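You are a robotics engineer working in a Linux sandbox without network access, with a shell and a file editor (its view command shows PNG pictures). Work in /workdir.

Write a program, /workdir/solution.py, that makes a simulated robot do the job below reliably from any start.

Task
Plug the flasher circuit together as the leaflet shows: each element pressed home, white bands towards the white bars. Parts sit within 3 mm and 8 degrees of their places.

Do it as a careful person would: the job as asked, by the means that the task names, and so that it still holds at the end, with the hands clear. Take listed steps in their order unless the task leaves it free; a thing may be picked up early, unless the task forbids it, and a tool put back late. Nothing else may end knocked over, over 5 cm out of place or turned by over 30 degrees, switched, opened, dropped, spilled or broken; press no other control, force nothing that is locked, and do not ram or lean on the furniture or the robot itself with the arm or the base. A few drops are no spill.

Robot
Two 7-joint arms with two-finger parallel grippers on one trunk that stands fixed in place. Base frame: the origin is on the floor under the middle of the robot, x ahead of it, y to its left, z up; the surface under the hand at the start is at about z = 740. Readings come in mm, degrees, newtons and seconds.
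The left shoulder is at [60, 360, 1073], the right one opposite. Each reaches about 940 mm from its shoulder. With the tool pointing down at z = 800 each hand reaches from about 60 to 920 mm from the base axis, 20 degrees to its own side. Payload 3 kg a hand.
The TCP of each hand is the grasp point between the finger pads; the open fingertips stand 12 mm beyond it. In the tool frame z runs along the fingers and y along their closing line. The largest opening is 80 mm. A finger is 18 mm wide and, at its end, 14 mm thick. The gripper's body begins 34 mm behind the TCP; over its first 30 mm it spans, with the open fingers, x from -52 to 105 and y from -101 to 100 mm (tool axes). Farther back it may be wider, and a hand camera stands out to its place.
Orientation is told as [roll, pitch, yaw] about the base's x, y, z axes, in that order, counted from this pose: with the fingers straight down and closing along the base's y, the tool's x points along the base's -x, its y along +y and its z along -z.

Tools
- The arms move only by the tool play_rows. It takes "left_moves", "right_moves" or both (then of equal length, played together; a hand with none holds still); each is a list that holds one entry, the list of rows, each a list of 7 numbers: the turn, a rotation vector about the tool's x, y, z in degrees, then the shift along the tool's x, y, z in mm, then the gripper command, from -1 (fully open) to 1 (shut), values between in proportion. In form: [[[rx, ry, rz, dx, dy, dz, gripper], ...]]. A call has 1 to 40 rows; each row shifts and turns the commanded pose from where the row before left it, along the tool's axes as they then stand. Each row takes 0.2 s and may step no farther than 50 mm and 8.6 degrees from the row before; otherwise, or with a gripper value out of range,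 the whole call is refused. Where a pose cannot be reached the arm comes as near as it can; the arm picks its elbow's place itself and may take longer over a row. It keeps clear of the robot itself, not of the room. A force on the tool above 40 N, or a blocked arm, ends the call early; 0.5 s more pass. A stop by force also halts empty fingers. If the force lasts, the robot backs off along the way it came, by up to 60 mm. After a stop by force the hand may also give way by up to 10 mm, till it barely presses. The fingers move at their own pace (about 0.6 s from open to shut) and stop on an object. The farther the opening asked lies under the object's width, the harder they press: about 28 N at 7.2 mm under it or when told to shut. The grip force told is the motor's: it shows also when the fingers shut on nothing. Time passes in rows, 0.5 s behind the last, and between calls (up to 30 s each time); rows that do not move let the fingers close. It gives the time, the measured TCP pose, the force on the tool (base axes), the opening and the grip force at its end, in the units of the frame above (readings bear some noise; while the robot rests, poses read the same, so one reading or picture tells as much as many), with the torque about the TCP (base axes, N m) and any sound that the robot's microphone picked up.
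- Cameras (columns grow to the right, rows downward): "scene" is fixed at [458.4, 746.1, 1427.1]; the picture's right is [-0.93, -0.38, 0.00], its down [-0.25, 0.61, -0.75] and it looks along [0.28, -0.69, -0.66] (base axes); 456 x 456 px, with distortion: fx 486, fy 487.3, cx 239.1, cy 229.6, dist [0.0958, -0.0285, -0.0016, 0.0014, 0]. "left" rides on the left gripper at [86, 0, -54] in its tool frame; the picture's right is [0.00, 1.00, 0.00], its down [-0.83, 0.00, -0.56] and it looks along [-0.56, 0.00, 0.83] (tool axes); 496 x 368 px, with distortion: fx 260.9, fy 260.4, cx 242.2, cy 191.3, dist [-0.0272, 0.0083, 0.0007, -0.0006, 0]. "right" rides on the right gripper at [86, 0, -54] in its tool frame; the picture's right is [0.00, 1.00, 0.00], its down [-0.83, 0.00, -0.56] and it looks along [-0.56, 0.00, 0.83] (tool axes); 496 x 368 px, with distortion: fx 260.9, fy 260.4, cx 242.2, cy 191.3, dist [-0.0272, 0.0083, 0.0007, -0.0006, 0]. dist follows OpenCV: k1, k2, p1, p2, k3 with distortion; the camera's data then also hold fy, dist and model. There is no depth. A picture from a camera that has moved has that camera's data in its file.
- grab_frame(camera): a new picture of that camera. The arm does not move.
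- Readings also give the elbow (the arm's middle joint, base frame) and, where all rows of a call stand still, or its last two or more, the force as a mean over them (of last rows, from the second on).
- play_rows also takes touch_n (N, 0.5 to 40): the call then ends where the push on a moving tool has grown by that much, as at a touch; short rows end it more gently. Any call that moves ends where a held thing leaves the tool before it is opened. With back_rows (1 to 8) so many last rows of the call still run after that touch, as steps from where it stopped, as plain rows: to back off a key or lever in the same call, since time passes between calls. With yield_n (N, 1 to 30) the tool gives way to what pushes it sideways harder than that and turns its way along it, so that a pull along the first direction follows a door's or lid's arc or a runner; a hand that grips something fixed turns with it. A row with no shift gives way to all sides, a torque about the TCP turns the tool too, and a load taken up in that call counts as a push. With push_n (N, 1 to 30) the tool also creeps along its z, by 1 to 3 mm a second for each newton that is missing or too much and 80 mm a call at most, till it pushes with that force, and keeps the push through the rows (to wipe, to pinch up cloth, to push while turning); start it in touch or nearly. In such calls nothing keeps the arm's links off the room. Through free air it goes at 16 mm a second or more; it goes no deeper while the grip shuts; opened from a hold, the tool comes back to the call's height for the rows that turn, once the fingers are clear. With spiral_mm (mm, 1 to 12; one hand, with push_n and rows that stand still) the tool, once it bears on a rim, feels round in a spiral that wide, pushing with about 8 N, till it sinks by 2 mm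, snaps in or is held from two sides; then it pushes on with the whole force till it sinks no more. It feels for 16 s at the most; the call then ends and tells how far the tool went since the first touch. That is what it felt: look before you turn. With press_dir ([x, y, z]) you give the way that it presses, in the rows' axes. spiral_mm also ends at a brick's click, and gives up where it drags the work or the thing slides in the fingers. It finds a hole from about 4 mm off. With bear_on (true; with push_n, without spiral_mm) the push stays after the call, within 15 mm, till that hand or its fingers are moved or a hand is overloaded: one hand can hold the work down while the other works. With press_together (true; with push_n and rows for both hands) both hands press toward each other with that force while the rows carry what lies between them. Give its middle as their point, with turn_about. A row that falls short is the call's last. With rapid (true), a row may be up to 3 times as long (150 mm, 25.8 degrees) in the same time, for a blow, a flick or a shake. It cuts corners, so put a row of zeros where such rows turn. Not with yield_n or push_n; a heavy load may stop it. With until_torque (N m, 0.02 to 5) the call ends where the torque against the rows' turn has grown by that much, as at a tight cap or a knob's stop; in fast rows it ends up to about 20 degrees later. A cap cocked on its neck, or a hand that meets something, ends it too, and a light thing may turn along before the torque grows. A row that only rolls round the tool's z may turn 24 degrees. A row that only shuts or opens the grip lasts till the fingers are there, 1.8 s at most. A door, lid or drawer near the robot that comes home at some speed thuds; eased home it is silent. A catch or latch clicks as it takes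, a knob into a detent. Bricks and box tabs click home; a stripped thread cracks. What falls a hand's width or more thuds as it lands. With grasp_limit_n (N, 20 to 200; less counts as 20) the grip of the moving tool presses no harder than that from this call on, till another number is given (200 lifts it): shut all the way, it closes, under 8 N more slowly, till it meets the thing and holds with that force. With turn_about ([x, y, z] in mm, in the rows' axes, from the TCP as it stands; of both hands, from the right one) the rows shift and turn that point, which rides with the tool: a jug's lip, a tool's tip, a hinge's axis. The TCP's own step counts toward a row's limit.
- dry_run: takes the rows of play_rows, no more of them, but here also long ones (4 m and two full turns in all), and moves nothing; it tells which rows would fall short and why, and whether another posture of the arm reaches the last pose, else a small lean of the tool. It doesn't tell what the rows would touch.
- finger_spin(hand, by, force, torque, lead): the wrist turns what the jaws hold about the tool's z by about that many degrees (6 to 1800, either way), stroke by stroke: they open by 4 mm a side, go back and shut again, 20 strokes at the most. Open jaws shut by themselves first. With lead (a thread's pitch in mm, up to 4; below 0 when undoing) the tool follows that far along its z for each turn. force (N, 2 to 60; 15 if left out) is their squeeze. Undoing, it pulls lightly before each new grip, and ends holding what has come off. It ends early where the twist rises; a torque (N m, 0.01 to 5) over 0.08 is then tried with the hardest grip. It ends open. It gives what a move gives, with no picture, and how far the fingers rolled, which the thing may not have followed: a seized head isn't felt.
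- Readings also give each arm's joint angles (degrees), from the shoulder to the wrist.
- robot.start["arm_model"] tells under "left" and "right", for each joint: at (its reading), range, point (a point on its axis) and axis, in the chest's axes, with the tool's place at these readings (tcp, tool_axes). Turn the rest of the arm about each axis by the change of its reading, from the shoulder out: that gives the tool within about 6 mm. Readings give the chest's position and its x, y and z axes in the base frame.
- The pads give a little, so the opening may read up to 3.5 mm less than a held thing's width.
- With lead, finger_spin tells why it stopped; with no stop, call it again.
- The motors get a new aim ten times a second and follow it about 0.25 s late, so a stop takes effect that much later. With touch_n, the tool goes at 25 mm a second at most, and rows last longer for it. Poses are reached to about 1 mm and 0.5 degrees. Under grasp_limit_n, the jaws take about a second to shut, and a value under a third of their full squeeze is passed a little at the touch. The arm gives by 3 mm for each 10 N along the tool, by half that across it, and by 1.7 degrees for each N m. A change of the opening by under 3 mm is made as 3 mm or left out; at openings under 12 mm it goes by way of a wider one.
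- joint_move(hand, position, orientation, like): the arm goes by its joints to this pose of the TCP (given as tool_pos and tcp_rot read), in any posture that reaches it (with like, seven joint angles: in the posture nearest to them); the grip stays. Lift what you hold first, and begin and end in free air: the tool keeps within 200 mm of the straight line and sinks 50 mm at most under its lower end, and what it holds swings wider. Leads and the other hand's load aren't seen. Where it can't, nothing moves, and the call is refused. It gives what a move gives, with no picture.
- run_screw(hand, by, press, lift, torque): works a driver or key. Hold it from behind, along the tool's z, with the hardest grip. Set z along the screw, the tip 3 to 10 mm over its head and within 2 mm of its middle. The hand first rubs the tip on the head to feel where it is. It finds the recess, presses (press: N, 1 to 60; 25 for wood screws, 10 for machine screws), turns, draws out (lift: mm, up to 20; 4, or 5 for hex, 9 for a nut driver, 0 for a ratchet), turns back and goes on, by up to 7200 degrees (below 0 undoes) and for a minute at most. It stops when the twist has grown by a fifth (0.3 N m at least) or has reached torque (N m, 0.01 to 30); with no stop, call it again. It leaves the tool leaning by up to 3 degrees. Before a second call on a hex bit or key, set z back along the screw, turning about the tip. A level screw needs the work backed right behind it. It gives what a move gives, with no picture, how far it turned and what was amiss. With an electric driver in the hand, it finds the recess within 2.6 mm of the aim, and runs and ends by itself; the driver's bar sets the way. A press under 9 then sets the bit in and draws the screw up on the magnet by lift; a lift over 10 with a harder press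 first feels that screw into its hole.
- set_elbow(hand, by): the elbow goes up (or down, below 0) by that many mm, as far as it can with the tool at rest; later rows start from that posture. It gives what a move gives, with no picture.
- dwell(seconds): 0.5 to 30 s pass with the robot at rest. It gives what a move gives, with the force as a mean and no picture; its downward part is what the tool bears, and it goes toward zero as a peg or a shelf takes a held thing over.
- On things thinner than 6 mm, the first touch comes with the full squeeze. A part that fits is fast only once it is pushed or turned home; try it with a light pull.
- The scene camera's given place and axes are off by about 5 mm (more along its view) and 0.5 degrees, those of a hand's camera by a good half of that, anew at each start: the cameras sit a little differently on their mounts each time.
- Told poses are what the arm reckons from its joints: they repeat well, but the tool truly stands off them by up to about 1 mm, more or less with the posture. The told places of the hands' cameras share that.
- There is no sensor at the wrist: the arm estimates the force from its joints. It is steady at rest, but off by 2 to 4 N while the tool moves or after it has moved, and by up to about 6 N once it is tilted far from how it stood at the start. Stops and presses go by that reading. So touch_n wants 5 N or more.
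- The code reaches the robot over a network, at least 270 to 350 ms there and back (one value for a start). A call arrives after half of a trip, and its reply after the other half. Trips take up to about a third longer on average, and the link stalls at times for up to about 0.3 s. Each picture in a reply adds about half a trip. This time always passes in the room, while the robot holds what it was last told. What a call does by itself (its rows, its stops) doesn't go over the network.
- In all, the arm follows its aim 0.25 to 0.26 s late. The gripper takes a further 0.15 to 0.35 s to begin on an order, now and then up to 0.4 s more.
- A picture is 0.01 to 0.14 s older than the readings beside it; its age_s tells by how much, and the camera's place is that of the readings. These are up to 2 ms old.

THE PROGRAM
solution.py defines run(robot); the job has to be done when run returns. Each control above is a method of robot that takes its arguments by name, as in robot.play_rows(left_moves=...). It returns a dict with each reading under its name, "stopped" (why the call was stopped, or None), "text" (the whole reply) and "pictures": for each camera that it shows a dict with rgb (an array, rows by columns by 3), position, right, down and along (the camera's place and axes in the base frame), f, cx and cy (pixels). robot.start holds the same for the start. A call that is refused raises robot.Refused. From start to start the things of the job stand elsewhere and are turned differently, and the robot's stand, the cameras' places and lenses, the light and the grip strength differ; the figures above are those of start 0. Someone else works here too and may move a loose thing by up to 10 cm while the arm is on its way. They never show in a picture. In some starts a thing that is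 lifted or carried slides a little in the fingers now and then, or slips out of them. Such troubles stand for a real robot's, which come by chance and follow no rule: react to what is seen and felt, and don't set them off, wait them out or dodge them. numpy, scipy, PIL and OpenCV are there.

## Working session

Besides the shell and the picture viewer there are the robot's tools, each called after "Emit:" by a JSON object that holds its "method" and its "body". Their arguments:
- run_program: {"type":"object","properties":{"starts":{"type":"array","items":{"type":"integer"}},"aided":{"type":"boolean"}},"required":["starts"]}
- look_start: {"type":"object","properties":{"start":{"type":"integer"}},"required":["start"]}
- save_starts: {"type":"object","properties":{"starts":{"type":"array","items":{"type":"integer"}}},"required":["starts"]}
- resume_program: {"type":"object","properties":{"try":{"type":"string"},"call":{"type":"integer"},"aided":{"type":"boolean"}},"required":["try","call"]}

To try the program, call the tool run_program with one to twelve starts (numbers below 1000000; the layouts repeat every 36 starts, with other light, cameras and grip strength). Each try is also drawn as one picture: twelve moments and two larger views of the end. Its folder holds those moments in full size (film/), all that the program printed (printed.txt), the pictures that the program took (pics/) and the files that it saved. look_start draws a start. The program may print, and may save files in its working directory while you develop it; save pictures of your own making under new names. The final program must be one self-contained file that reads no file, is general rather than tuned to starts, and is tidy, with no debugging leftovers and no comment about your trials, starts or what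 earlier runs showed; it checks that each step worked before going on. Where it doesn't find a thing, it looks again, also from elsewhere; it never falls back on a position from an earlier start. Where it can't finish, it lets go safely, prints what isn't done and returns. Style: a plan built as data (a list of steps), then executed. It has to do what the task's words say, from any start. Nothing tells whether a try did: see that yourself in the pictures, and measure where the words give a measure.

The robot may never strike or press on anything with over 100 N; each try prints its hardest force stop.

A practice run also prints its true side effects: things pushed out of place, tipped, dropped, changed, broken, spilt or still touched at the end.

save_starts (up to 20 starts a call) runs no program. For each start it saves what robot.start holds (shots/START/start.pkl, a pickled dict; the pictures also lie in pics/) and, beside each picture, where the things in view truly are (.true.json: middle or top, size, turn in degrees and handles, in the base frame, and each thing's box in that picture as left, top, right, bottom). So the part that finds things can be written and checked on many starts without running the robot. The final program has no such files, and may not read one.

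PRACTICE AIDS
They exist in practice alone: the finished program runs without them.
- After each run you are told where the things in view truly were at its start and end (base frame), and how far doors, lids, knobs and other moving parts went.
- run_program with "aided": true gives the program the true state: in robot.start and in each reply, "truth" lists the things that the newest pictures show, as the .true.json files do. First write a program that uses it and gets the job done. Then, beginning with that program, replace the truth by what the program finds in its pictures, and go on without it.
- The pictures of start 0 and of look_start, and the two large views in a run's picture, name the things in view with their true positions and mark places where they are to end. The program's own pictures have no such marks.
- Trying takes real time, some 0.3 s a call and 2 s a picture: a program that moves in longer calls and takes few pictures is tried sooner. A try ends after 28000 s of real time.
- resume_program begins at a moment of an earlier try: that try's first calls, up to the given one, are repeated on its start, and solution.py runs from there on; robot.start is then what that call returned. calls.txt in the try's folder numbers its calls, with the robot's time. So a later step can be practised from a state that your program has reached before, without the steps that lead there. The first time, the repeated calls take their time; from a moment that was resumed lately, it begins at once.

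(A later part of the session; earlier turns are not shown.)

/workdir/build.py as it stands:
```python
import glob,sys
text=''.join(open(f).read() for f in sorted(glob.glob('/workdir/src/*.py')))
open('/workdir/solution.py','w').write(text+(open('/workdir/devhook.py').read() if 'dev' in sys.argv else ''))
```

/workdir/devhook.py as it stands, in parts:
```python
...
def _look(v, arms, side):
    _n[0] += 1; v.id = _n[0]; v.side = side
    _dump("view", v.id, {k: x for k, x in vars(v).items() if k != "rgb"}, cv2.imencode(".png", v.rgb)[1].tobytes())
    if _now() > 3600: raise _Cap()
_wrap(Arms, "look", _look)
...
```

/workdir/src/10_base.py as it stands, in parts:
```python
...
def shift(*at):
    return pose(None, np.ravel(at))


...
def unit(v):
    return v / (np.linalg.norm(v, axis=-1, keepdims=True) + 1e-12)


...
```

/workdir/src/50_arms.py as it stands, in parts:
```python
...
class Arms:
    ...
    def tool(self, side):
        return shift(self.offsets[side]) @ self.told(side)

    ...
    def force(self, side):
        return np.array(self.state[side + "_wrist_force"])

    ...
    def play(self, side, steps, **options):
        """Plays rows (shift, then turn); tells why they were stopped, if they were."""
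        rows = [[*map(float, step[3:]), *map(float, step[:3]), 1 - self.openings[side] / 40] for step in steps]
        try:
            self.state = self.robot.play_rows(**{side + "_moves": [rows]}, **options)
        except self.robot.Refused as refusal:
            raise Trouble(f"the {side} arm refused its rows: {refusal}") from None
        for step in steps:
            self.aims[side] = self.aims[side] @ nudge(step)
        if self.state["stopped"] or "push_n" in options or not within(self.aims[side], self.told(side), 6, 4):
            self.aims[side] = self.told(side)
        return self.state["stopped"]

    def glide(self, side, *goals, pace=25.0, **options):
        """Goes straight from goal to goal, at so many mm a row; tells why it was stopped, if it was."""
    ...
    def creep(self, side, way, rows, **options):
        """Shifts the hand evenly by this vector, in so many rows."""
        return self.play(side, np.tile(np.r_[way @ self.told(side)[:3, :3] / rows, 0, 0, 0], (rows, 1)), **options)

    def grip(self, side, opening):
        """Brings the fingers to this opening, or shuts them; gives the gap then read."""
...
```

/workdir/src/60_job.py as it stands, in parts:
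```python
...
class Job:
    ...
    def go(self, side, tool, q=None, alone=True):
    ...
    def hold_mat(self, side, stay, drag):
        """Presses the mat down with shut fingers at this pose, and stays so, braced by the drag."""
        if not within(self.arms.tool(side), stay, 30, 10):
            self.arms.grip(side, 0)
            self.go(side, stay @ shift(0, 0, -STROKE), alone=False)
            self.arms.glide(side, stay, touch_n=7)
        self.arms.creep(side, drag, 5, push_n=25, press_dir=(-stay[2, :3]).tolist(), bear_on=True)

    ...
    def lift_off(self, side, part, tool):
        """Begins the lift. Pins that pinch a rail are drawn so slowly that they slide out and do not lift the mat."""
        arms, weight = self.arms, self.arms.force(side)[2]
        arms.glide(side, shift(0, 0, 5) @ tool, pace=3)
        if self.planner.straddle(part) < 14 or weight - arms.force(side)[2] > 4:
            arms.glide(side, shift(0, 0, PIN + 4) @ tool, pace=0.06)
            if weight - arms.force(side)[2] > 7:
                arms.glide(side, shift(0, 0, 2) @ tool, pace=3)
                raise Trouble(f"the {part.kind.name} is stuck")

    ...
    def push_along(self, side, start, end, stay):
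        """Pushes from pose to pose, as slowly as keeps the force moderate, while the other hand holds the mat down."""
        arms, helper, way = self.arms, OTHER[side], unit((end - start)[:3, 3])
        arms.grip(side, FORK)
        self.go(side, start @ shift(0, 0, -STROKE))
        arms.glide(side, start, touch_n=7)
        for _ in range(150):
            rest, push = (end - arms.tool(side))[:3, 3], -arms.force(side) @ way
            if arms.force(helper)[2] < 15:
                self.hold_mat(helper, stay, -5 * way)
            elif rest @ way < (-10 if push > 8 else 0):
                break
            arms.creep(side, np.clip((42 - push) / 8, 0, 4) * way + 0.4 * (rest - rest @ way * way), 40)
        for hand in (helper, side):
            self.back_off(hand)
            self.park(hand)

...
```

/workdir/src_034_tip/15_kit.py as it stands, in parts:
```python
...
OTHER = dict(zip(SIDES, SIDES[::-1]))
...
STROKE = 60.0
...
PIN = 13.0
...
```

```bash
cd /workdir && cat src/20_board.py; cat mock.py
```

```text
# ---------------------------------------------------------------- the board

def ring_kernel(step):
    r = step * np.hypot(*np.mgrid[-round(7 / step):round(7 / step) + 1, -round(7 / step):round(7 / step) + 1])
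    ring, rest = (r > 2.6) & (r < 4.2), (r < 2) | ((r > 5) & (r < 6))
    return cv2.GaussianBlur(np.float32(ring / ring.sum() - rest / rest.sum()), (0, 0), 0.4 / step)


def flatten(view, plane, xs, ys):
    """How bright the view shows a grid on a plane (on a log scale), and where it shows it at all."""
    pixels = view.project(apply(plane, np.stack(np.meshgrid(xs, ys, [0.0], indexing="ij"), -1)[:, :, 0]))
    return np.log(sample(view.rgb.min(2).astype(np.float32), pixels) + 10), view.inside(pixels)


def find_board(views):
    """The board's pose to a few mm from its pattern of bright rings, or None."""
    plane, step = shift(0, 0, BOARD_TOP), 2.0
    xs, ys = np.arange(300, 1100, step), np.arange(-500, 500, step)
    spots = []
    for view in views:
        bright, seen = flatten(view, plane, xs, ys)
        spots.append(np.clip(cv2.GaussianBlur(bright, (0, 0), 1.5) - cv2.GaussianBlur(bright, (0, 0), 3.5), -0.1, 0.2) * seen)
    best, margin = (0.12, None), 80
    for yaw in range(-12, 13, 2):
        cells = np.round(apply(turn(Z, yaw), SOCKETS)[:, :2] / step).astype(int) + margin
        votes = [sum(s[i:i - 2 * margin, j:j - 2 * margin] for i, j in cells) / len(cells) for s in spots]
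        votes = cv2.GaussianBlur(sum(cv2.dilate(v, np.ones((5, 5))) for v in votes), (0, 0), 2)
        i, j = np.unravel_index(votes.argmax(), votes.shape)
        if votes[i, j] > best[0]:
            best = votes[i, j], shift(xs[i + margin], ys[j + margin], BOARD_TOP) @ turn(Z, yaw)
    return best[1]


def find_rings(view, board, reach=12.0):
    """Which of the board's sockets the view shows, and at which pixels."""
    step = 0.4
    xs, ys = np.arange(-112, 112, step), np.arange(-150, 150, step)
    bright, seen = flatten(view, board, xs, ys)
    score = cv2.filter2D(bright, -1, ring_kernel(step)) * cv2.erode(np.uint8(seen), np.ones((31, 31)))
    peak = (score == cv2.dilate(score, np.ones((15, 15)))) & (score > 0.4)
    i, j = np.nonzero(peak[1:-1, 1:-1])
    i, j = i + 1, j + 1
    if not len(i):
        return np.zeros(0, int), np.zeros((0, 2))
    offset = [0.5 * (a - b) / (a + b - 2 * score[i, j] - 1e-9)
              for a, b in ((score[i - 1, j], score[i + 1, j]), (score[i, j - 1], score[i, j + 1]))]
    found = np.c_[xs[i] + step * offset[0], ys[j] + step * offset[1]]
    shifts = (found[:, None] - SOCKETS[:, :2]).reshape(-1, 2)
    shifts = np.r_[shifts[norm(shifts) < reach], np.zeros((1, 2))]
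    misses = norm(found[:, None, None] - SOCKETS[:, None, :2] - shifts).min(0)
    expected = SOCKETS[:, :2] + shifts[np.exp(-(misses / 3) ** 2).sum(0).argmax()]
    for limit in (3.5, 2.5, 1.5):
        distance = norm(found[:, None] - expected)
        which = np.flatnonzero(distance.min(0) < limit)
        points = found[distance.argmin(0)[which]]
        if len(which) >= 8:
            basis = np.c_[SOCKETS[:, :2], np.full(len(SOCKETS), 100.0)]
            expected += basis @ np.linalg.solve(basis[which].T @ basis[which] + 50 * np.eye(3), basis[which].T @ (points - expected[which]))
    return which, view.project(apply(board, np.c_[points, np.zeros(len(points))]))


def rings_due(view, board, solids):
    """Which of the board's sockets the view should show, past these solids."""
    eye, rims = view.camera[:3, 3], apply(board, SOCKETS[:, None] + 5 * CORNERS[::2] * [1, 1, 0])
    free = cast(eye, unit(rims - eye), np.r_[view.hands, solids])[0] > norm(rims - eye)
    return np.flatnonzero((free & view.inside(view.project(rims), 8)).all(1))


def register(view, board, which, pixels, slack=(0.6, 0.15)):
    """The camera pose that puts the sockets on the rings seen, not far from the one expected."""
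    points, spread = apply(board, SOCKETS[which]), np.repeat(slack, 3)

    def misses(step):
        return np.r_[(view.project(points, view.camera @ nudge(step)) - pixels).ravel() / 0.15, step / spread]

    return view.camera @ nudge(least_squares(misses, np.zeros(6), loss="soft_l1").x)


def calibrate(shots, board):
    """From (hand, view) pairs of the board: its pose, and each hand's camera mount and offset."""
    seen = []
    for side, view in shots:
        which, pixels = find_rings(view, board)
        if len(which) >= 16:
            seen.append((SIDES.index(side), view.tool, register(view, board, which, pixels, (20, 3))))
    if min(sum(k == hand for k, _, _ in seen) for hand in (0, 1)) < 3:
        raise Trouble("too few clear pictures of the board")

    def unpack(x):
        return (board @ nudge(np.r_[x[:3], 0, 0, x[3]]), [MOUNT @ nudge(m) for m in x[4:16].reshape(2, 6)],
                x[16:].reshape(2, 3))

    def misses(x):
        better, mounts, offsets = unpack(x)
        steps = [difference(shift(offsets[k]) @ tool @ mounts[k], better @ inv(board) @ camera) for k, tool, camera in seen]
        return np.r_[(steps / np.repeat([0.25, 0.06], 3)).ravel(), x[2] / 1.0, x[4:16] / ([2, 2, 5, 0.5, 0.5, 0.5] * 2), x[16:] / 0.5]

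    better, mounts, offsets = unpack(least_squares(misses, np.zeros(22), loss="soft_l1").x)
    return better, dict(zip(SIDES, mounts)), dict(zip(SIDES, offsets))
"""offline control-flow test: kinematic mock robot with truth-based perception"""
import sys,pickle,glob,time,traceback,numpy as np,importlib
import solution as S
from solution import *
np.set_printoptions(precision=1,suppress=True,linewidth=200)
class Refused(Exception): pass
class TP:
    def __init__(s,kind,T): s.kind,s.pose,s.hands,s.seated=kind,T,{},False
class Mock:
    Refused=Refused
    def __init__(m,s,seed,pslip,pmove):
        m.rng=np.random.default_rng(seed);m.pslip,m.pmove=pslip,pmove
        m.B=pickle.load(open(sorted(glob.glob(f'/workdir/runs/*_start{s}/cal.pkl'))[-1],'rb'))[0]
        m.start=pickle.load(open(f'/workdir/shots/{s}/start.pkl','rb'))
        m.P=[TP(next(k for k in KINDS if k.name==n),T) for n,T in pickle.load(open(f'/workdir/parts{s}.pkl','rb'))]
        m.ch={h:Chain(m.start,h) for h in SIDES};m.q={h:np.radians(m.start[h+'_joint angles']) for h in SIDES}
        m.T={h:tool_pose(m.start[h+'_tool_pos'],m.start[h+'_tcp_rot']) for h in SIDES};m.gap=dict.fromkeys(SIDES,80.);m.ask=dict(m.gap);m.t=0;m.ev=[];m.fixed=m.B@np.array([b for _,b in SURROUNDINGS])
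    def note(m,t): m.ev.append(t);print(f'    [{m.t:.0f}] ** {t}')
    def state(m,**k):
        d=dict(stopped=None,time_s=m.t,text='')
        for h in SIDES:
            d[h+'_tool_pos']=m.T[h][:3,3].tolist();d[h+'_tcp_rot']=Rotation.from_matrix(m.T[h][:3,:3]@DOWN).as_euler('xyz',degrees=True).tolist()
            d[h+'_joint angles']=np.degrees(m.q[h]).tolist();d[h+'_finger_gap']=m.gap[h];d[h+'_wrist_force']=[0,0,0]
        d.update(k);return d
    def held(m,h): return next((p for p in m.P if h in p.hands),None)
    def settle(m,p,scatter=0):
        at=p.pose[:3,3]+np.r_[m.rng.normal(0,scatter,2),0]
        for k in range(200):
            if scatter or abs(p.pose[2,1])<.9: R=turn(Z,m.rng.uniform(0,360))@turn(X,m.rng.choice([90,-90]))
            else: R=turn(Z,np.degrees(np.arctan2(p.pose[1,0],p.pose[0,0])))@turn(X,90*np.sign(p.pose[2,1]))
            T=shift(at[0],at[1],0)@R
            sup=m.fixed[:3];z=max(900-cast(np.r_[c[:2],900.],-Z[None],sup)[0][0] for c in apply(T@p.kind.body,CORNERS))
            T=shift(0,0,z-lowest(T,p.kind.boxes))@T
            if clearance(T[None],p.kind.boxes,np.r_[m.fixed[3:],boxes_of(Part(o.kind,o.pose) for o in m.P if o is not p)])[0]>0: break
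            at=at+np.r_[m.rng.normal(0,6,2),0]
        p.pose=T
    def set(m,h,T,check=True):
        m.T[h]=T;p=m.held(h)
        if p is not None and not p.seated and len(p.hands)==1: p.pose=T@p.hands[h]
        if not check: return
        shape=gripper(m.gap[h])
        obs=[(o.kind.name,o.pose@o.kind.boxes) for o in m.P if o is not p]+[('other hand',m.T[OTHER[h]]@gripper(m.gap[OTHER[h]]))]+[('fixed',m.fixed)]
        for n,b in obs:
            c=clearance(T[None],shape,b,3.)[0]
            if c<-1.5 and n not in('',) and (n!=getattr(m,'lastn',None) or m.t-m.lastt>5): 
                m.lastn,m.lastt=n,m.t
                if n in('fixed','other hand') or not any(norm(o.pose[:3,3]-T[:3,3])<30 and o.kind.name==n for o in m.P): m.note(f'COLLISION {h} {n} {c:.1f}')
    def mishap(m,h,w):
        p=m.held(h)
        if p is not None and len(p.hands)==1 and not p.seated and p.pose[2,3]>790:
            r=m.rng.random()
            if r<m.pslip*w:
                p.hands={};m.gap[h]=0.;m.settle(p,15);m.note(f'drop {p.kind.name} at {apply(inv(m.B),p.pose[:3,3])}');return 'the held thing left the tool'
            if r<2*m.pslip*w:
                p.hands[h]=nudge(m.rng.normal(size=6)*[2,0,2,0,6,0])@p.hands[h];m.note(f'slide {p.kind.name}')
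        if m.rng.random()<m.pmove*w:
            c=[o for o in m.P if not o.hands and not o.seated]
            if c: o=c[m.rng.integers(len(c))];m.settle(o,45);m.note(f'moved {o.kind.name} to {apply(inv(m.B),o.pose[:3,3])}')
    def joint_move(m,hand,position,orientation,like):
        T=tool_pose(position,orientation);q,ok=m.ch[hand].follow(np.radians(like)[None],T[None],20)
        if not ok[0] or m.rng.random()<.02: raise Refused('no way')
        for U in m.ch[hand].forward(np.linspace(m.q[hand],q[0],8))[0]: m.set(hand,U)
        m.q[hand]=q[0];m.set(hand,T);m.t+=3.5
        return m.state(stopped=m.mishap(hand,1))
    def play_rows(m,left_moves=None,right_moves=None,**o):
        h='left' if left_moves else 'right';rows=(left_moves or right_moves)[0];m.t+=.9;out={}
        assert 1<=len(rows)<=40
        for r in rows:
            if norm(np.array(r[3:6]))>50 or norm(np.array(r[:3]))>8.6 or abs(r[6])>1: raise Refused(f'row {r}')
        for r in rows:
            m.t+=.2;ask=(1-r[6])*40
            if abs(ask-m.ask[h])>.01:
                m.ask[h]=ask;p=m.held(h)
                if ask>0:
                    m.gap[h]=ask
                    if p is not None:
                        del p.hands[h]
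                        if not p.hands and not p.seated:
                            z=p.pose[2,3];m.settle(p)
                            if z-p.pose[2,3]>25: m.note(f'LET FALL {p.kind.name} {z-p.pose[2,3]:.0f}')
                else:
                    m.gap[h]=0.
                    for p in m.P:
                        x,y,z=apply(inv(m.T[h])@p.pose,skin(p.kind)[0]).T;i=(abs(x)<9)&(z<12)&(z>-20)&(abs(y)<40)
                        if i.sum()>3 and norm(p.pose[:3,3]-m.T[h][:3,3])<32:
                            m.gap[h]=np.ptp(y[i])-.6;G=shift(0,-(y[i].max()+y[i].min())/2*(not p.hands),0)@inv(m.T[h])@p.pose;p.hands[h]=G;break
            T=m.T[h]@nudge(np.r_[r[3:6],r[:3]]);q,ok=m.ch[h].follow(m.q[h][None],T[None],10)
            if not ok[0]: m.note(f'row falls short {h}')
            m.q[h]=q[0];m.set(h,T)
        if 'push_n' in o:
            m.t+=5;p=m.held(h)
            if p is not None:
                L=inv(m.B)@p.pose;pins=apply(L,np.array([[x,0,-p.kind.half[2]-PIN] for x in p.kind.pins]))
                if norm(pins[:,None,:2]-SOCKETS[:,:2]).min(1).max()<o.get('spiral_mm',0) and m.rng.random()>m.pslip*2:
                    m.set(h,shift(0,0,p.kind.half[2]-L[2,3])@m.T[h],False);p.seated=True;out['heard']='snap'
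                else: m.note('no seat')
        elif norm(np.array(rows)[:,3:6]).sum()>10 and np.sum([ (m.T[h][:3,:3]@r[3:6])[2] for r in rows])>0: out['stopped']=m.mishap(h,.5)
        return m.state(**out)
    def grab_frame(m,camera):
        m.t+=.6;return dict(pictures={camera:dict(camera=m.T[camera]@MOUNT)})
def install(m):
    def vinit(v,p):
        v.focal=np.array([260.,260]);v.centre=np.array([245.,188]);v.size=np.array([496,368]);v.camera=p['camera'];v.tool=None;v.hands=np.zeros((0,4,4))
    S.View.__init__=vinit
    ai=S.Arms.__init__
    def ainit(a,r): ai(a,r);a.lens_shifts=dict.fromkeys(SIDES,np.zeros(3))
    if not hasattr(S,'_p'): S.Arms.__init__=ainit;S._p=1
    S.find_board=lambda views:m.B
    S.calibrate=lambda shots,b:(m.B,dict.fromkeys(SIDES,MOUNT),dict.fromkeys(SIDES,np.zeros(3)))
    S.even_out=lambda v,b:None
    def near(kind,at,r):
        c=[p for p in m.P if p.kind is kind and norm(p.pose[:3,3]-at)<r]
        return min(c,key=lambda p:norm(p.pose[:3,3]-at)) if c else None
    def noisy(T): return T@nudge(m.rng.normal(size=6)*[.2,.2,.2,.4,.4,.4])
    def fit_(views,kind,centre,board,others,known=None):
        p=near(kind,centre,32)
        return Part(kind,noisy(p.pose),.8,.5) if p else Part(kind,shift(centre),.1,0)
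    def refit_(views,part,axes,slack,board,others):
        p=near(part.kind,part.at,12)
        if p:
            for T in [p.pose]+([] if p.kind.banded else [p.pose@turn(Z,180)]):
                if within(T,part.pose,12,25): return replace(part,pose=noisy(T),score=.8,margin=.5)
        return replace(part,score=.05,margin=-.1)
    def search_(views,board,wanted,known):
        out=[];w=list(wanted)
        for p in m.P:
            if p.kind in w and not p.hands and all(norm(o.at-p.pose[:3,3])>13 for o in known) and len(clear_views(views,p.pose[:3,3],m.fixed))>=2:
                out.append(Part(p.kind,noisy(p.pose),m.rng.choice([.8,.8,.8,.6]),.5));w.remove(p.kind)
        return out
    def rings_(view,board,reach=12):
        w=rings_due(view,board,boxes_of(Part(p.kind,p.pose) for p in m.P));return w,view.project(apply(board,SOCKETS[w]))
    S.fit,S.refit,S.search,S.find_rings=fit_,refit_,search_,rings_
if __name__=='__main__':
    pslip,pmove,seed=float(sys.argv[1]),float(sys.argv[2]),int(sys.argv[3])
    for s in map(int,sys.argv[4:]):
        m=Mock(s,seed*100+s,pslip,pmove);install(m);t0=time.time();print('=====',s,len(m.P),flush=True)
        try: S.run(m)
        except Exception: traceback.print_exc(file=sys.stdout)
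        ok=sum(any(p.seated and p.kind is k and norm(apply(inv(m.B),p.pose[:3,3])[:2]-(x,y))<4 for p in m.P) for k,x,y,_ in LEAFLET)
        print(f'RESULT {s}: {ok}/16 robot {m.t:.0f}s cpu {time.time()-t0:.0f}s bad {[e for e in m.ev if e[:4].isupper() or "short" in e]}',flush=True)
```

```bash
cd /workdir && cat src/30_sight.py
```

```text
# ---------------------------------------------------------------- colours
# Colours are told as they look under the light that shows the table as TONES["table"].

TONES = {"table": (200, 190, 170), "mat": (116, 128, 132), "board": (73, 104, 127)}
LOOKALIKES = {"rail": [TRANSISTOR], "cloth": [ORANGE, DIODE, LINK], "tray": [ORANGE, DIODE, FUSE, TRANSISTOR],
              "other": [LINK, FUSE, TRANSISTOR]}
GROUNDS = [*TONES, *LOOKALIKES]
GROUND_OF = np.array([GROUNDS.index(name if name in GROUNDS else "other") for name, _ in SURROUNDINGS] + [-1])
FIXED = np.array([shape for _, shape in SURROUNDINGS])


def tints(rgb):
    """Two numbers for the hue and its strength, and the log of the brightness."""
    r, g, b = np.moveaxis(np.asarray(rgb, np.float32), -1, 0)
    total = r + g + b
    return 0.707 * (r - b) / total, 0.408 * (2 * g - r - b) / total, np.log(total / 3)


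def likeness(tint, colour, even):
    """How likely these tints are on an evenly lit surface of this colour, or else on a small body."""
    u, v, bright = tint
    cu, cv, own = map(float, tints(colour))
    strength = float(np.hypot(cu, cv))
    du, dv = (cu / strength, cv / strength) if strength > 0.06 else (1.0, 0.0)
    grain = 0.35 * np.exp(-bright)
    along = grain + (0.003 + 0.06 * strength if even else 0.008 + 0.2 * strength)
    across = grain + (0.002 + 0.02 * strength if even else 0.002 + 0.045 * strength)
    far = (((u - cu) * du + (v - cv) * dv) / along) ** 2 + (((v - cv) * du - (u - cu) * dv) / across) ** 2
    lights = ((0.8, 0.0, 0.07), (0.2, -0.35, 0.35)) if even else ((0.6, -0.03, 0.16), (0.4, -0.65, 0.35))
    lit = sum(share / width * np.exp(-0.5 * ((bright - own - middle) / width) ** 2) for share, middle, width in lights)
    return lit / (along * across) * (1 + far / 6) ** -4


def grounds(origin, rays, board):
    """How far along each ray the fixed surroundings lie, and which of GROUNDS is seen there."""
    depth, index = cast(origin, rays, board @ FIXED)
    place = apply(inv(board), origin + rays * depth[..., None])
    ground = GROUND_OF[index]
    ground[(index < 0) | (place[..., 0] > 330) | ((ground == GROUNDS.index("board")) & (place[..., 2] < -0.5))] = GROUNDS.index("other")
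    return depth, ground


def even_out(view, board):
    """Gives the view a map of the light, as told by the table, the mat and the board."""
    pixels = np.stack(np.meshgrid(np.arange(3.5, view.size[0], 8), np.arange(3.5, view.size[1], 8)), -1)
    origin, rays = view.camera[:3, 3], view.rays(pixels)
    ground = grounds(origin, rays, board)[1]
    known = (ground < 3) & (cast(origin, rays, view.hands)[1] < 0)
    tones = np.array([TONES[name] for name in GROUNDS[:3]])[np.minimum(ground, 2)]
    ratio = np.log((sample(cv2.medianBlur(view.rgb, 5), pixels) + 4.0) / tones)
    light = overall = np.median(ratio[known], 0) if known.any() else np.zeros(3)
    for _ in range(2):
        off = ratio - light
        level = off.mean(-1, keepdims=True)
        weight = (known * np.where(ground == 2, 0.3, 1))[..., None] * np.exp(-((off - level) ** 2).sum(-1, keepdims=True) / 0.01 - (level / 0.6) ** 2)
        light = (cv2.GaussianBlur(ratio * weight, (0, 0), 3) + 0.01 * overall) / (cv2.GaussianBlur(weight, (0, 0), 3)[..., None] + 0.01)
    view.light = np.exp(light).astype(np.float32)


def colours_at(view, pixels, blur):
    soft = cv2.GaussianBlur(view.rgb.astype(np.float32), (0, 0), blur)
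    return (sample(soft, pixels) + 4) / sample(view.light, (pixels - 3.5) / 8)


def evidence(rgb, ground, kinds):
    """For each kind, from -1 to 1 per pixel: does it show that kind rather than what should be there?"""
    tint = tints(rgb)
    odds = {kind: likeness(tint, kind.colour, False) for kind in KINDS}
    plain = 400 * (1 + (tint[0] / 0.08) ** 2 + (tint[1] / 0.02) ** 2) ** -2
    behind = np.zeros_like(plain)
    for k, name in enumerate(GROUNDS):
        near = cv2.dilate(np.uint8(ground == k), np.ones((3, 3))) > 0
        if k < 3:
            expected = likeness([t[near] for t in tint], TONES[name], True) + plain[near] * (2.0 if name == "board" else 0.05)
        else:
            expected = sum(odds[kind][near] for kind in LOOKALIKES[name]) + (name != "rail") * (4 * plain[near] + 30)
        behind[near] = np.maximum(behind[near], expected)
    border = cv2.morphologyEx(np.uint8(ground), cv2.MORPH_GRADIENT, np.ones((3, 3))) > 0
    behind += 8 * plain * border
    all_kinds, out = sum(odds.values()), []
    for kind in kinds:
        others = 0.2 * np.maximum(all_kinds - odds[kind], 0) + 1
        out.append((odds[kind] - behind - others) / (odds[kind] + behind + others + odds[LINK] * kind.banded))
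    return out


# ---------------------------------------------------------------- fitting an element to several views

def cube_edges():
    """Per edge of the cube: its two corners and the faces (axis, sign) on its two sides."""
    edges = []
    for axis in range(3):
        i, j = (axis + 1) % 3, (axis + 2) % 3
        for si in (-1, 1):
            for sj in (-1, 1):
                ends = np.flatnonzero((CORNERS[:, i] == si) & (CORNERS[:, j] == sj))[::si * sj]
                edges.append([*ends, i, si, j, sj])
    return np.array(edges).T


EDGES = cube_edges()
CREDIBLE, CERTAIN = 0.42, 0.72


class Sight:
    """What several views show round one place, each redrawn as a small picture aimed at it."""
    SIZE = 112

    def __init__(self, views, kind, centre, radius, board, others):
        self.kind, self.board, n = kind, board, self.SIZE
        self.solids = np.r_[board @ FIXED, others]
        self.origins = np.array([view.camera[:3, 3] for view in views])
        self.hands = [view.hands for view in views]
        self.scale = 2 * radius / n
        grid = np.stack(np.meshgrid(np.arange(n), np.arange(n)), -1) - (n - 1) / 2
        lenses, maps, colours, self.weights = [], [], [], []
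        for view, origin in zip(views, self.origins):
            distance, along = norm(centre - origin), unit(centre - origin)
            right = unit(np.cross(view.camera[:3, 1], along))
            axes = np.array([right, np.cross(along, right), along])
            lenses.append(np.array([[1, 0, 0], [0, 1, 0], [0, 0, self.scale / distance]]) @ np.c_[axes, -axes @ origin])
            rays = unit(grid @ axes[:2] * self.scale + distance * along)
            pixels = view.project(origin + 100 * rays)
            grain = (centre - origin) @ view.camera[:3, 2] / view.focal[0]
            rgb = colours_at(view, pixels, max(0.5, 0.5 * self.scale / grain))
            depth, ground = grounds(origin, rays, board)
            other = cast(origin, rays, others)[0]
            ground[other < depth] = GROUNDS.index("other")
            hand = cast(origin, rays, view.hands)[0]
            ground[hand < 1e3] = GROUNDS.index("other")
            shown = view.inside(pixels) & (np.minimum(np.minimum(depth, other), hand) > distance - 25)
            shown = cv2.erode(np.float32(shown), np.ones((3, 3)))
            vote = evidence(rgb, ground, [kind])[0] * shown
            vote[(vote < 0) & (np.minimum(np.minimum(depth, other), hand) < distance)] *= 0.3
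            maps.append(np.dstack([*self.flux(vote, grid), *self.edges(rgb, shown)]))
            colours.append(np.dstack([rgb, shown]))
            self.weights.append(1 / (0.6 + grain))
        self.lenses, self.weights = np.float32(lenses), np.array(self.weights) / sum(self.weights)
        self.maps, self.colours = np.float32(np.vstack(maps)), np.float32(np.vstack(colours))
        self.whites = np.dstack([np.log(self.colours[..., :3].min(2) + 5), self.colours[..., 3]])
        self.offsets = np.float32((n - 1) / 2 + np.outer(np.arange(len(views)), [0, n]))

    @staticmethod
    def flux(vote, grid):
        """A field whose flow out of any outline is the sum of the votes inside it."""
        k = 2 * np.pi * np.stack(np.meshgrid(*[np.fft.fftfreq(len(vote))] * 2))
        waves = np.fft.fft2(vote) / (1e-9 + (k ** 2).sum(0))
        return np.fft.ifft2(-1j * k * waves).real + vote.mean() * np.moveaxis(grid, -1, 0) / 2

    def edges(self, rgb, shown):
        """Each edge's direction as a doubled angle, at a strength of up to 1."""
        soft = cv2.GaussianBlur(rgb, (0, 0), 0.6)
        gy, gx = np.gradient(soft, axis=(0, 1))
        xx, yy, xy = (gx * gx).mean(2), (gy * gy).mean(2), (gx * gy).mean(2)
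        faint = 0.022 * self.scale * (cv2.blur(soft.mean(2), (7, 7)) + 25)
        strength = shown / (cv2.dilate(xx + yy, np.ones((5, 5))) + faint ** 2)
        return (yy - xx) * strength, -2 * xy * strength

    def pixels(self, points):
        """Places in the stacked pictures, with the views as the first axis."""
        flat = np.float32(points).reshape(-1, 3)
        seen = flat @ self.lenses[:, :, :3].swapaxes(1, 2) + self.lenses[:, None, :, 3]
        limit = self.SIZE / 2 - 1
        spots = np.clip(seen[..., :2] / seen[..., 2:], -limit, limit) + self.offsets[:, None]
        return spots.reshape(-1, *points.shape[:-1], 2)

    def outline(self, poses):
        """Per pose: the votes inside the body's outline and the support of its edges."""
        corners = self.pixels(apply(poses, CORNERS * self.kind.half))
        start, end, i, si, j, sj = EDGES
        eye = np.einsum("vnk,nkj->vnj", self.origins[:, None] - poses[:, :3, 3], poses[:, :3, :3]) / self.kind.half
        left, right = np.float32(eye[..., i] * si > 1), np.float32(eye[..., j] * sj > 1)
        run = corners[:, :, end] - corners[:, :, start]
        steps = np.float32([0.1, 0.26, 0.42, 0.58, 0.74, 0.9])[:, None, None, None, None]
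        seen = sample(self.maps, corners[:, :, start] + steps * run).mean(0)
        dx, dy = run[..., 0], run[..., 1]
        votes = ((right - left) * (seen[..., 0] * dy - seen[..., 1] * dx)).sum(-1)
        support = (seen[..., 2] * (dx * dx - dy * dy) + seen[..., 3] * 2 * dx * dy) / (np.hypot(dx, dy) + 0.1)
        support = (support * (abs(left - right) + 0.7 * left * right)).sum(-1)
        length, width, height = self.kind.size
        return (self.weights @ votes * self.scale ** 2 / (1.4 * length * max(width, height)),
                self.weights @ support * self.scale / (3 * (length + height)))

    def sunk(self, poses, points):
        """How deep these points of the element would lie under the table, the mat, a rail or the board."""
        place = apply(inv(self.board) @ poses, points)
        ground = FIXED[GROUND_OF[:-1] < 4]
        depth = np.diagonal(ground, 0, 1, 2)[:, :3] - abs(place[:, :, None] - ground[:, :3, 3])
        return np.maximum(depth.min(-1).max((1, 2)), 0)

    def band(self, poses):
        """Per pose and long face (+y, -y, +z, -z): how much whiter the band's place is than the body beside it."""
        half = self.kind.half
        faces = np.array([Y, -Y, Z, -Z])
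        spots = (faces[:, None] + np.cross(faces, X)[:, None] * [[-0.7], [0], [0.7]]) * half
        spots = spots + (half[0] - np.array([2.6, 5.0, 8.0]))[:, None, None, None] * X
        facing = np.einsum("vnk,nfk->vnf", unit(self.origins[:, None] - poses[:, :3, 3]), faces @ poses[:, :3, :3].swapaxes(1, 2))
        seen = sample(self.whites, self.pixels(apply(poses, spots.reshape(-1, 3)))).reshape(*facing.shape[:2], 3, 4, 3, 2)
        white, shown = seen[..., 0], seen[:, :, 1, :, :, 1]
        whiter = (np.clip((white[:, :, 0] + white[:, :, 1]) / 2 - white[:, :, 2], -0.6, 0.9) * shown).mean(-1)
        return np.tensordot(self.weights, np.clip(facing - 0.15, 0, 0.6) * whiter, 1)

    def score(self, poses):
        votes, support = self.outline(poses)
        return 0.7 * votes + support + (0.25 * self.band(poses).sum(1) if self.kind.banded else 0)

    def stands_out(self, poses, points, axis, flank):
        """Per pose: do these points of a slim piece along this axis differ from what flanks them?"""
        points = apply(poses, np.array(points, float))
        visible = np.array([[cast(origin, unit(p - origin), np.r_[self.solids, hands, [T @ self.kind.body]])[0] > norm(p - origin) - 0.2
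                             for T, p in zip(poses, points)] for origin, hands in zip(self.origins, self.hands)])
        across = unit(np.cross(poses[None, :, None, :3, axis], points - self.origins[:, None, None]))
        views, steps = np.arange(len(self.origins)), np.array([-flank, -1, 0, 1, flank])[:, None, None, None, None]
        seen = sample(self.colours, self.pixels(points + across * steps)[views, :, views])
        shade = np.log(seen[..., :3] + 10)
        left, right, middle = shade[:, :1], shade[:, 4:], shade[:, 1:4]
        contrast = norm(middle - np.clip(middle, np.minimum(left, right), np.maximum(left, right))).max(1)
        return self.weights @ (visible * seen[..., 3].min(1) * (np.minimum(contrast / 0.25, 1) - 0.4)).mean(-1)

    def details(self, poses):
        """Per pose: how well the pins, the cap and the band are seen where they should be."""
        kind, (hx, hy, hz) = self.kind, self.kind.half
        score = self.stands_out(poses, [(x, 0, -hz - z) for x in kind.pins for z in (4, 6.5, 9)], 2, 4.0)
        long, wide, high = kind.cap
        if long > 1.5 * wide:
            score += 0.6 * self.stands_out(poses, [(x, 0, hz + 0.6 * high + 0.1) for x in (-3, 0, 3)], 0, max(wide, high) / 2 + 2.5)
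        elif high:
            score += 0.4 * self.stands_out(poses, [(0, 0, hz + high * z) for z in (0.5, 0.8)], 2, long / 2 + 3)
        if kind.banded:
            score += self.band(poses) @ [1, 1, 1, -0.5]
        pins = np.array([[x, 0, -hz - z] for x in kind.pins for z in (5, PIN)])
        plugged = (norm(apply(inv(self.board) @ poses, pins)[:, :, None, :2] - SOCKETS[:, :2]).min(-1) < 5).all(1)
        return score - 0.1 * np.maximum(self.sunk(poses, pins) - 2.5, 0) * ~plugged


def jostle(poses, spread, rng):
    """Poses shifted and turned at random, by so many mm and degrees."""
    out = poses.copy()
    size = rng.uniform(0.3, 1.3, (len(poses), 1))
    out[:, :3, 3] += size * spread[0] * rng.normal(size=(len(poses), 3))
    turns = Rotation.from_rotvec(size * spread[1] * rng.normal(size=(len(poses), 3)) * [1.6, 1, 1], degrees=True)
    out[:, :3, :3] = out[:, :3, :3] @ turns.as_matrix()
    return out


def evolve(score, herds, spreads, brood, rng, vary=jostle):
    """Improves each herd of candidates by varying its best ones. Gives each herd's best and its score."""
    rows, flat = np.arange(len(herds))[:, None], (-1, *herds.shape[2:])
    scores = score(herds.reshape(flat)).reshape(len(herds), -1)
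    for spread in spreads:
        keep = np.argsort(-scores, 1)[:, :5]
        parents = herds[rows, keep[:, rng.integers(keep.shape[1], size=brood)]]
        fresh = vary(parents.reshape(flat), spread, rng)
        herds = np.concatenate([herds[rows, keep], fresh.reshape(parents.shape)], 1)
        scores = np.c_[scores[rows, keep], score(fresh).reshape(len(herds), -1)]
    return herds[rows[:, 0], scores.argmax(1)], scores.max(1)


@dataclass(eq=False)
class Part:
    """An element as last seen: score tells how well its shape fitted, margin how sure it is which way pins and band point."""
    kind: Kind
    pose: np.ndarray
    score: float = 0.0
    margin: float = 0.0

    @property
    def trust(self):
        return self.score + 0.4 * np.clip(self.margin, 0, 1)

    @property
    def at(self):
        return self.pose[:3, 3]

    @property
    def boxes(self):
        return self.pose @ self.kind.boxes


def clear_views(views, point, solids, most=5):
    """The nearest views that show this point, from directions that differ."""
    rated = []
    for view in views:
        origin, spots = view.camera[:3, 3], point + 9 * CORNERS
        free = view.inside(view.project(spots), 6) & (cast(origin, unit(spots - origin), np.r_[solids, view.hands])[0] > norm(point - origin) - 22)
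        if free.mean() > 0.6:
            rated.append([free.mean() ** 2 / norm(point - origin), unit(point - origin), view])
    chosen = []
    while rated and len(chosen) < most:
        _, along, view = rated.pop(int(np.argmax([r[0] for r in rated])))
        chosen.append(view)
        for r in rated:
            r[0] *= 1 - 0.45 * np.exp(-(norm(r[1] - along) / 0.3) ** 2)
    return chosen


def fit(views, kind, centre, board, others, known=None):
    """The element of this kind that best explains the views near this place."""
    rng = np.random.default_rng(0)
    sight = Sight(views, kind, centre, 32 + kind.half[0], board, others)
    supports = board @ FIXED[GROUND_OF[:-1] < 5]

    def score(candidates):
        return sight.score(candidates) - 0.03 * sight.sunk(candidates, CORNERS * kind.half)

    def oriented(body, value):
        rolls = range(0, 360, 90 if kind.size[1] == kind.size[2] else 180)
        ways = np.array([body @ turn(Z, flip) @ turn(X, roll) for flip in ((0, 180) if kind.banded else (0,)) for roll in rolls])
        afloat = gaps((ways[:, None] @ kind.boxes)[:, :, None], supports).min((1, 2))
        marks = sight.details(ways) - 0.05 * np.maximum(afloat - 2, 0)
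        return Part(kind, ways[marks.argmax()], value + 0.3 * marks.max(), np.ptp(np.sort(marks)[-2:]))

    herds, count = 8, 2400
    yaws = (np.arange(count) // (count // herds) % 4 + rng.random(count)) * 45 + rng.choice([0, 180], count)
    angles = np.c_[rng.choice([0, 90, 0, 90, 30, 60, 120, 150], count), rng.choice([0] * 12 + [-25, 25, 90], count), yaws]
    poses = np.tile(np.eye(4), (count, 1, 1))
    poses[:, :3, :3] = Rotation.from_euler("xyz", angles, degrees=True).as_matrix()
    poses[:, :2, 3] = centre[:2] + rng.normal(0, 6, (count, 2))
    spots = np.c_[centre[:2] + rng.normal(0, 8, (20, 2)), np.full(20, board[2, 3] + 100)]
    floors = [p[2] - cast(p, -Z[None], supports)[0][0] for p in spots]
    poses[:, 2, 3] = rng.choice(floors, count) + abs(poses[:, 2, :3]) @ kind.half + PIN * (np.arange(count) >= count / 2) * rng.random(count) ** 0.5
    if known is not None:
        poses[:count // herds] = jostle(np.tile(known, (count // herds, 1, 1)), (1, 2), rng)
    bodies, values = evolve(score, poses.reshape(herds, -1, 4, 4), zip(np.geomspace(3.5, 0.7, 10), np.geomspace(12, 2.5, 10)), 45, rng)
    rough = max((oriented(bodies[k], values[k]) for k in np.argsort(-values)[:3]), key=lambda part: part.score)
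    sight = Sight(views, kind, rough.at, 22 + kind.half[0], board, others)
    bodies, values = evolve(score, rough.pose[None, None], zip(np.geomspace(1.5, 0.15, 9), np.geomspace(5, 0.6, 9)), 120, rng)
    return oriented(bodies[0], values[0])


def refit(views, part, axes, slack, board, others):
    """The part as the views show it, shifted and turned along these axes by about the slack (mm and degrees)."""
    rng, frame = np.random.default_rng(0), pose(axes, part.at)
    sight = Sight(views, part.kind, part.at, 20 + part.kind.half[0] + max(slack[:3]), board, others)

    def moved(steps):
        out = np.tile(np.eye(4), (len(steps), 1, 1))
        out[:, :3, :3] = Rotation.from_rotvec(steps[:, 3:] * slack[3:], degrees=True).as_matrix()
        out[:, :3, 3] = steps[:, :3] * slack[:3]
        return frame @ out @ inv(frame) @ part.pose

    def vary(steps, spread, rng):
        return steps + spread * rng.uniform(0.3, 1.3, (len(steps), 1)) * rng.normal(size=steps.shape)

    steps, values = evolve(lambda steps: sight.score(moved(steps)) - 0.004 * (steps ** 2).sum(1),
                           rng.normal(size=(3, 300, 6)), np.geomspace(0.6, 0.03, 11), 70, rng, vary)
    best = moved(steps)[values.argmax()]
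    flips = np.array([best @ turn(Z, flip) @ turn(X, roll) for flip in ((0, 180) if part.kind.banded else (0,))
                      for roll in range(0, 360, 90 if part.kind.size[1] == part.kind.size[2] else 180)])
    marks = sight.details(flips)
    return replace(part, pose=best, score=values.max() + 0.3 * marks[0], margin=marks[0] - marks[1:].max())


def prospects(views, board, kinds, others):
    """Per kind: the places over the table where the views agree on its colour, best first."""
    step, heights = 3.0, (-16.0, 4.0)
    xs, ys = np.arange(-380, 250, step), np.arange(-520, 520, step)
    grid = apply(board, np.stack(np.meshgrid(xs, ys, heights, indexing="ij"), -1))
    votes, counts = np.zeros((*grid.shape[:3], len(kinds)), np.float32), np.zeros(grid.shape[:3], np.float32)
    for view in views:
        pixels = np.stack(np.meshgrid(np.arange(0.5, view.size[0], 2), np.arange(0.5, view.size[1], 2)), -1)
        origin, rays = view.camera[:3, 3], view.rays(pixels)
        depth, ground = grounds(origin, rays, board)
        blocked = cast(origin, rays, np.r_[view.hands, others])[0] < depth
        depth[cv2.dilate(np.uint8(blocked), np.ones((3, 3))) > 0] = 0
        vote = np.dstack(evidence(colours_at(view, pixels, 0.9), ground, kinds)).astype(np.float32)
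        spots, distance = view.project(grid), norm(grid - origin)
        shown = view.inside(spots)
        cells = np.minimum(np.round((spots[shown] - 0.5) / 2).astype(int), np.array(depth.shape[::-1]) - 1)[:, ::-1]
        weight = (depth[tuple(cells.T)] > distance[shown] - 5) * (250 / np.maximum(distance[shown], 200)) ** 2
        votes[shown] += weight[:, None] * (vote[tuple(cells.T)] + 1)
        counts[shown] += weight
    found = {}
    for k, kind in enumerate(kinds):
        share = cv2.GaussianBlur(votes[..., k] / (counts + 0.3), (0, 0), 1.5)
        best = share.max(2) * ((xs[:, None] < 172) | (abs(ys) > 205))
        i, j = np.nonzero((best == cv2.dilate(best, np.ones((11, 11)))) & (best > 0.15))
        order = np.argsort(-best[i, j])
        found[kind] = [(best[a, b], grid[a, b, share[a, b].argmax()]) for a, b in zip(i[order], j[order])]
    return found


def boxes_of(parts):
    return np.concatenate([np.zeros((0, 4, 4))] + [part.boxes for part in parts])


def search(views, board, wanted, known):
    """The wanted elements (a list of kinds) as far as the views show them apart from the known ones."""
    kinds = sorted(set(wanted), key=lambda kind: -norm(np.array(tints(kind.colour)[:2])) - kind.banded)
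    hints, found = prospects(views, board, kinds, boxes_of(known)), []
    for kind in kinds:
        fits, count = [], wanted.count(kind)
        for strength, at in hints[kind][:count + 5]:
            taken = known + found + [part for part in fits if part.trust > CREDIBLE]
            if strength < 0.8 or sum(part.score > CERTAIN for part in fits) >= count:
                break
            nearby = boxes_of(part for part in known + found if norm(part.at - at) < 120)
            chosen = clear_views(views, at, np.r_[board @ FIXED, nearby])
            if len(chosen) >= 2 and all(norm((part.at - at)[:2]) > 15 for part in taken):
                fits.append(fit(chosen, kind, at, board, nearby))
        for part in sorted(fits, key=lambda part: -part.trust):
            if count and part.trust > CREDIBLE and all(norm(other.at - part.at) > 13 for other in known + found):
                found.append(part)
                count -= 1
    return found
```

```bash
cd /workdir && python - <<'E'
import re
p='src/50_arms.py';s=open(p).read()
s=s.replace('''        """Plays rows (shift, then turn); tells why they were stopped, if they were."""
        rows =''','''        """Plays rows (shift, then turn) in whole tenths; tells why they were stopped, if they were."""
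        steps = np.diff(np.cumsum(steps, 0).round(1), axis=0, prepend=0).round(1)
        rows =''')
open(p,'w').write(s)
p='src/60_job.py';s=open(p).read()
s=s.replace("arms.glide(side, shift(0, 0, PIN + 4) @ tool, pace=0.06)","arms.glide(side, shift(0, 0, PIN + 12) @ tool, pace=0.1)")
s=s.replace('''        self.arms.creep(side, drag, 5, push_n=25,''','''        self.arms.creep(side, (drag + (stay - self.arms.tool(side))[:3, 3]) * [1, 1, 0], 5, push_n=25,''')
old=s[s.index("        arms, helper, way = self.arms, OTHER[side], unit"):s.index("        for hand in (helper, side):")]
new='''        arms, helper, way, push = self.arms, OTHER[side], unit((end - start)[:3, 3]), 0.0
        arms.grip(side, FORK)
        self.go(side, start @ shift(0, 0, -STROKE))
        arms.glide(side, start, touch_n=7)
        for _ in range(400):
            rest, push = (end - arms.tool(side))[:3, 3] @ way, (push - arms.force(side) @ way) / 2
            if arms.force(helper)[2] < 15:
                arms.glide(side, shift(-(rest + 1) * way) @ end)
                self.hold_mat(helper, stay, -5 * way)
            elif rest < (-10 if push > 8 else 0):
                break
            arms.creep(side, np.clip((28 - push) / 3, 0, 2) * way, 20)
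'''
s=s.replace(old,new)
open(p,'w').write(s)
E
sed -i 's/_now() > 3600/_now() > 4400/' devhook.py; diff -r src src_033; export OMP_NUM_THREADS=1; python build.py && timeout 500 python mock.py 0.02 0.01 1 3 5 2>&1 | grep -E "RESULT|Trace|Error"
```

```text
diff -r src/50_arms.py src_033/50_arms.py
43,44c43
<         """Plays rows (shift, then turn) in whole tenths; tells why they were stopped, if they were."""
<         steps = np.diff(np.cumsum(steps, 0).round(1), axis=0, prepend=0).round(1)
---
>         """Plays rows (shift, then turn); tells why they were stopped, if they were."""
diff -r src/60_job.py src_033/60_job.py
91c91
<         self.arms.creep(side, (drag + (stay - self.arms.tool(side))[:3, 3]) * [1, 1, 0], 5, push_n=25, press_dir=(-stay[2, :3]).tolist(), bear_on=True)
---
>         self.arms.creep(side, drag, 5, push_n=25, press_dir=(-stay[2, :3]).tolist(), bear_on=True)
213c213
<             arms.glide(side, shift(0, 0, PIN + 12) @ tool, pace=0.1)
---
>             arms.glide(side, shift(0, 0, PIN + 4) @ tool, pace=0.06)
342c342
<         arms, helper, way, push = self.arms, OTHER[side], unit((end - start)[:3, 3]), 0.0
---
>         arms, helper, way = self.arms, OTHER[side], unit((end - start)[:3, 3])
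346,347c346,347
<         for _ in range(400):
<             rest, push = (end - arms.tool(side))[:3, 3] @ way, (push - arms.force(side) @ way) / 2
---
>         for _ in range(150):
>             rest, push = (end - arms.tool(side))[:3, 3], -arms.force(side) @ way
349d348
<                 arms.glide(side, shift(-(rest + 1) * way) @ end)
351c350
<             elif rest < (-10 if push > 8 else 0):
---
>             elif rest @ way < (-10 if push > 8 else 0):
353c352
<             arms.creep(side, np.clip((28 - push) / 3, 0, 2) * way, 20)
---
>             arms.creep(side, np.clip((42 - push) / 8, 0, 4) * way + 0.4 * (rest - rest @ way * way), 40)
RESULT 3: 16/16 robot 1631s cpu 71s bad []
RESULT 5: 16/16 robot 1480s cpu 48s bad []
```

```bash
cd /workdir && cp -r src src_035 && python build.py dev && tail -3 solution.py
```

```text
        print(_tb.format_exc())
    print("END wall", round(_tm.time() - _t0), "cpu", round(_tm.process_time()))
    builtins.print("=")
```

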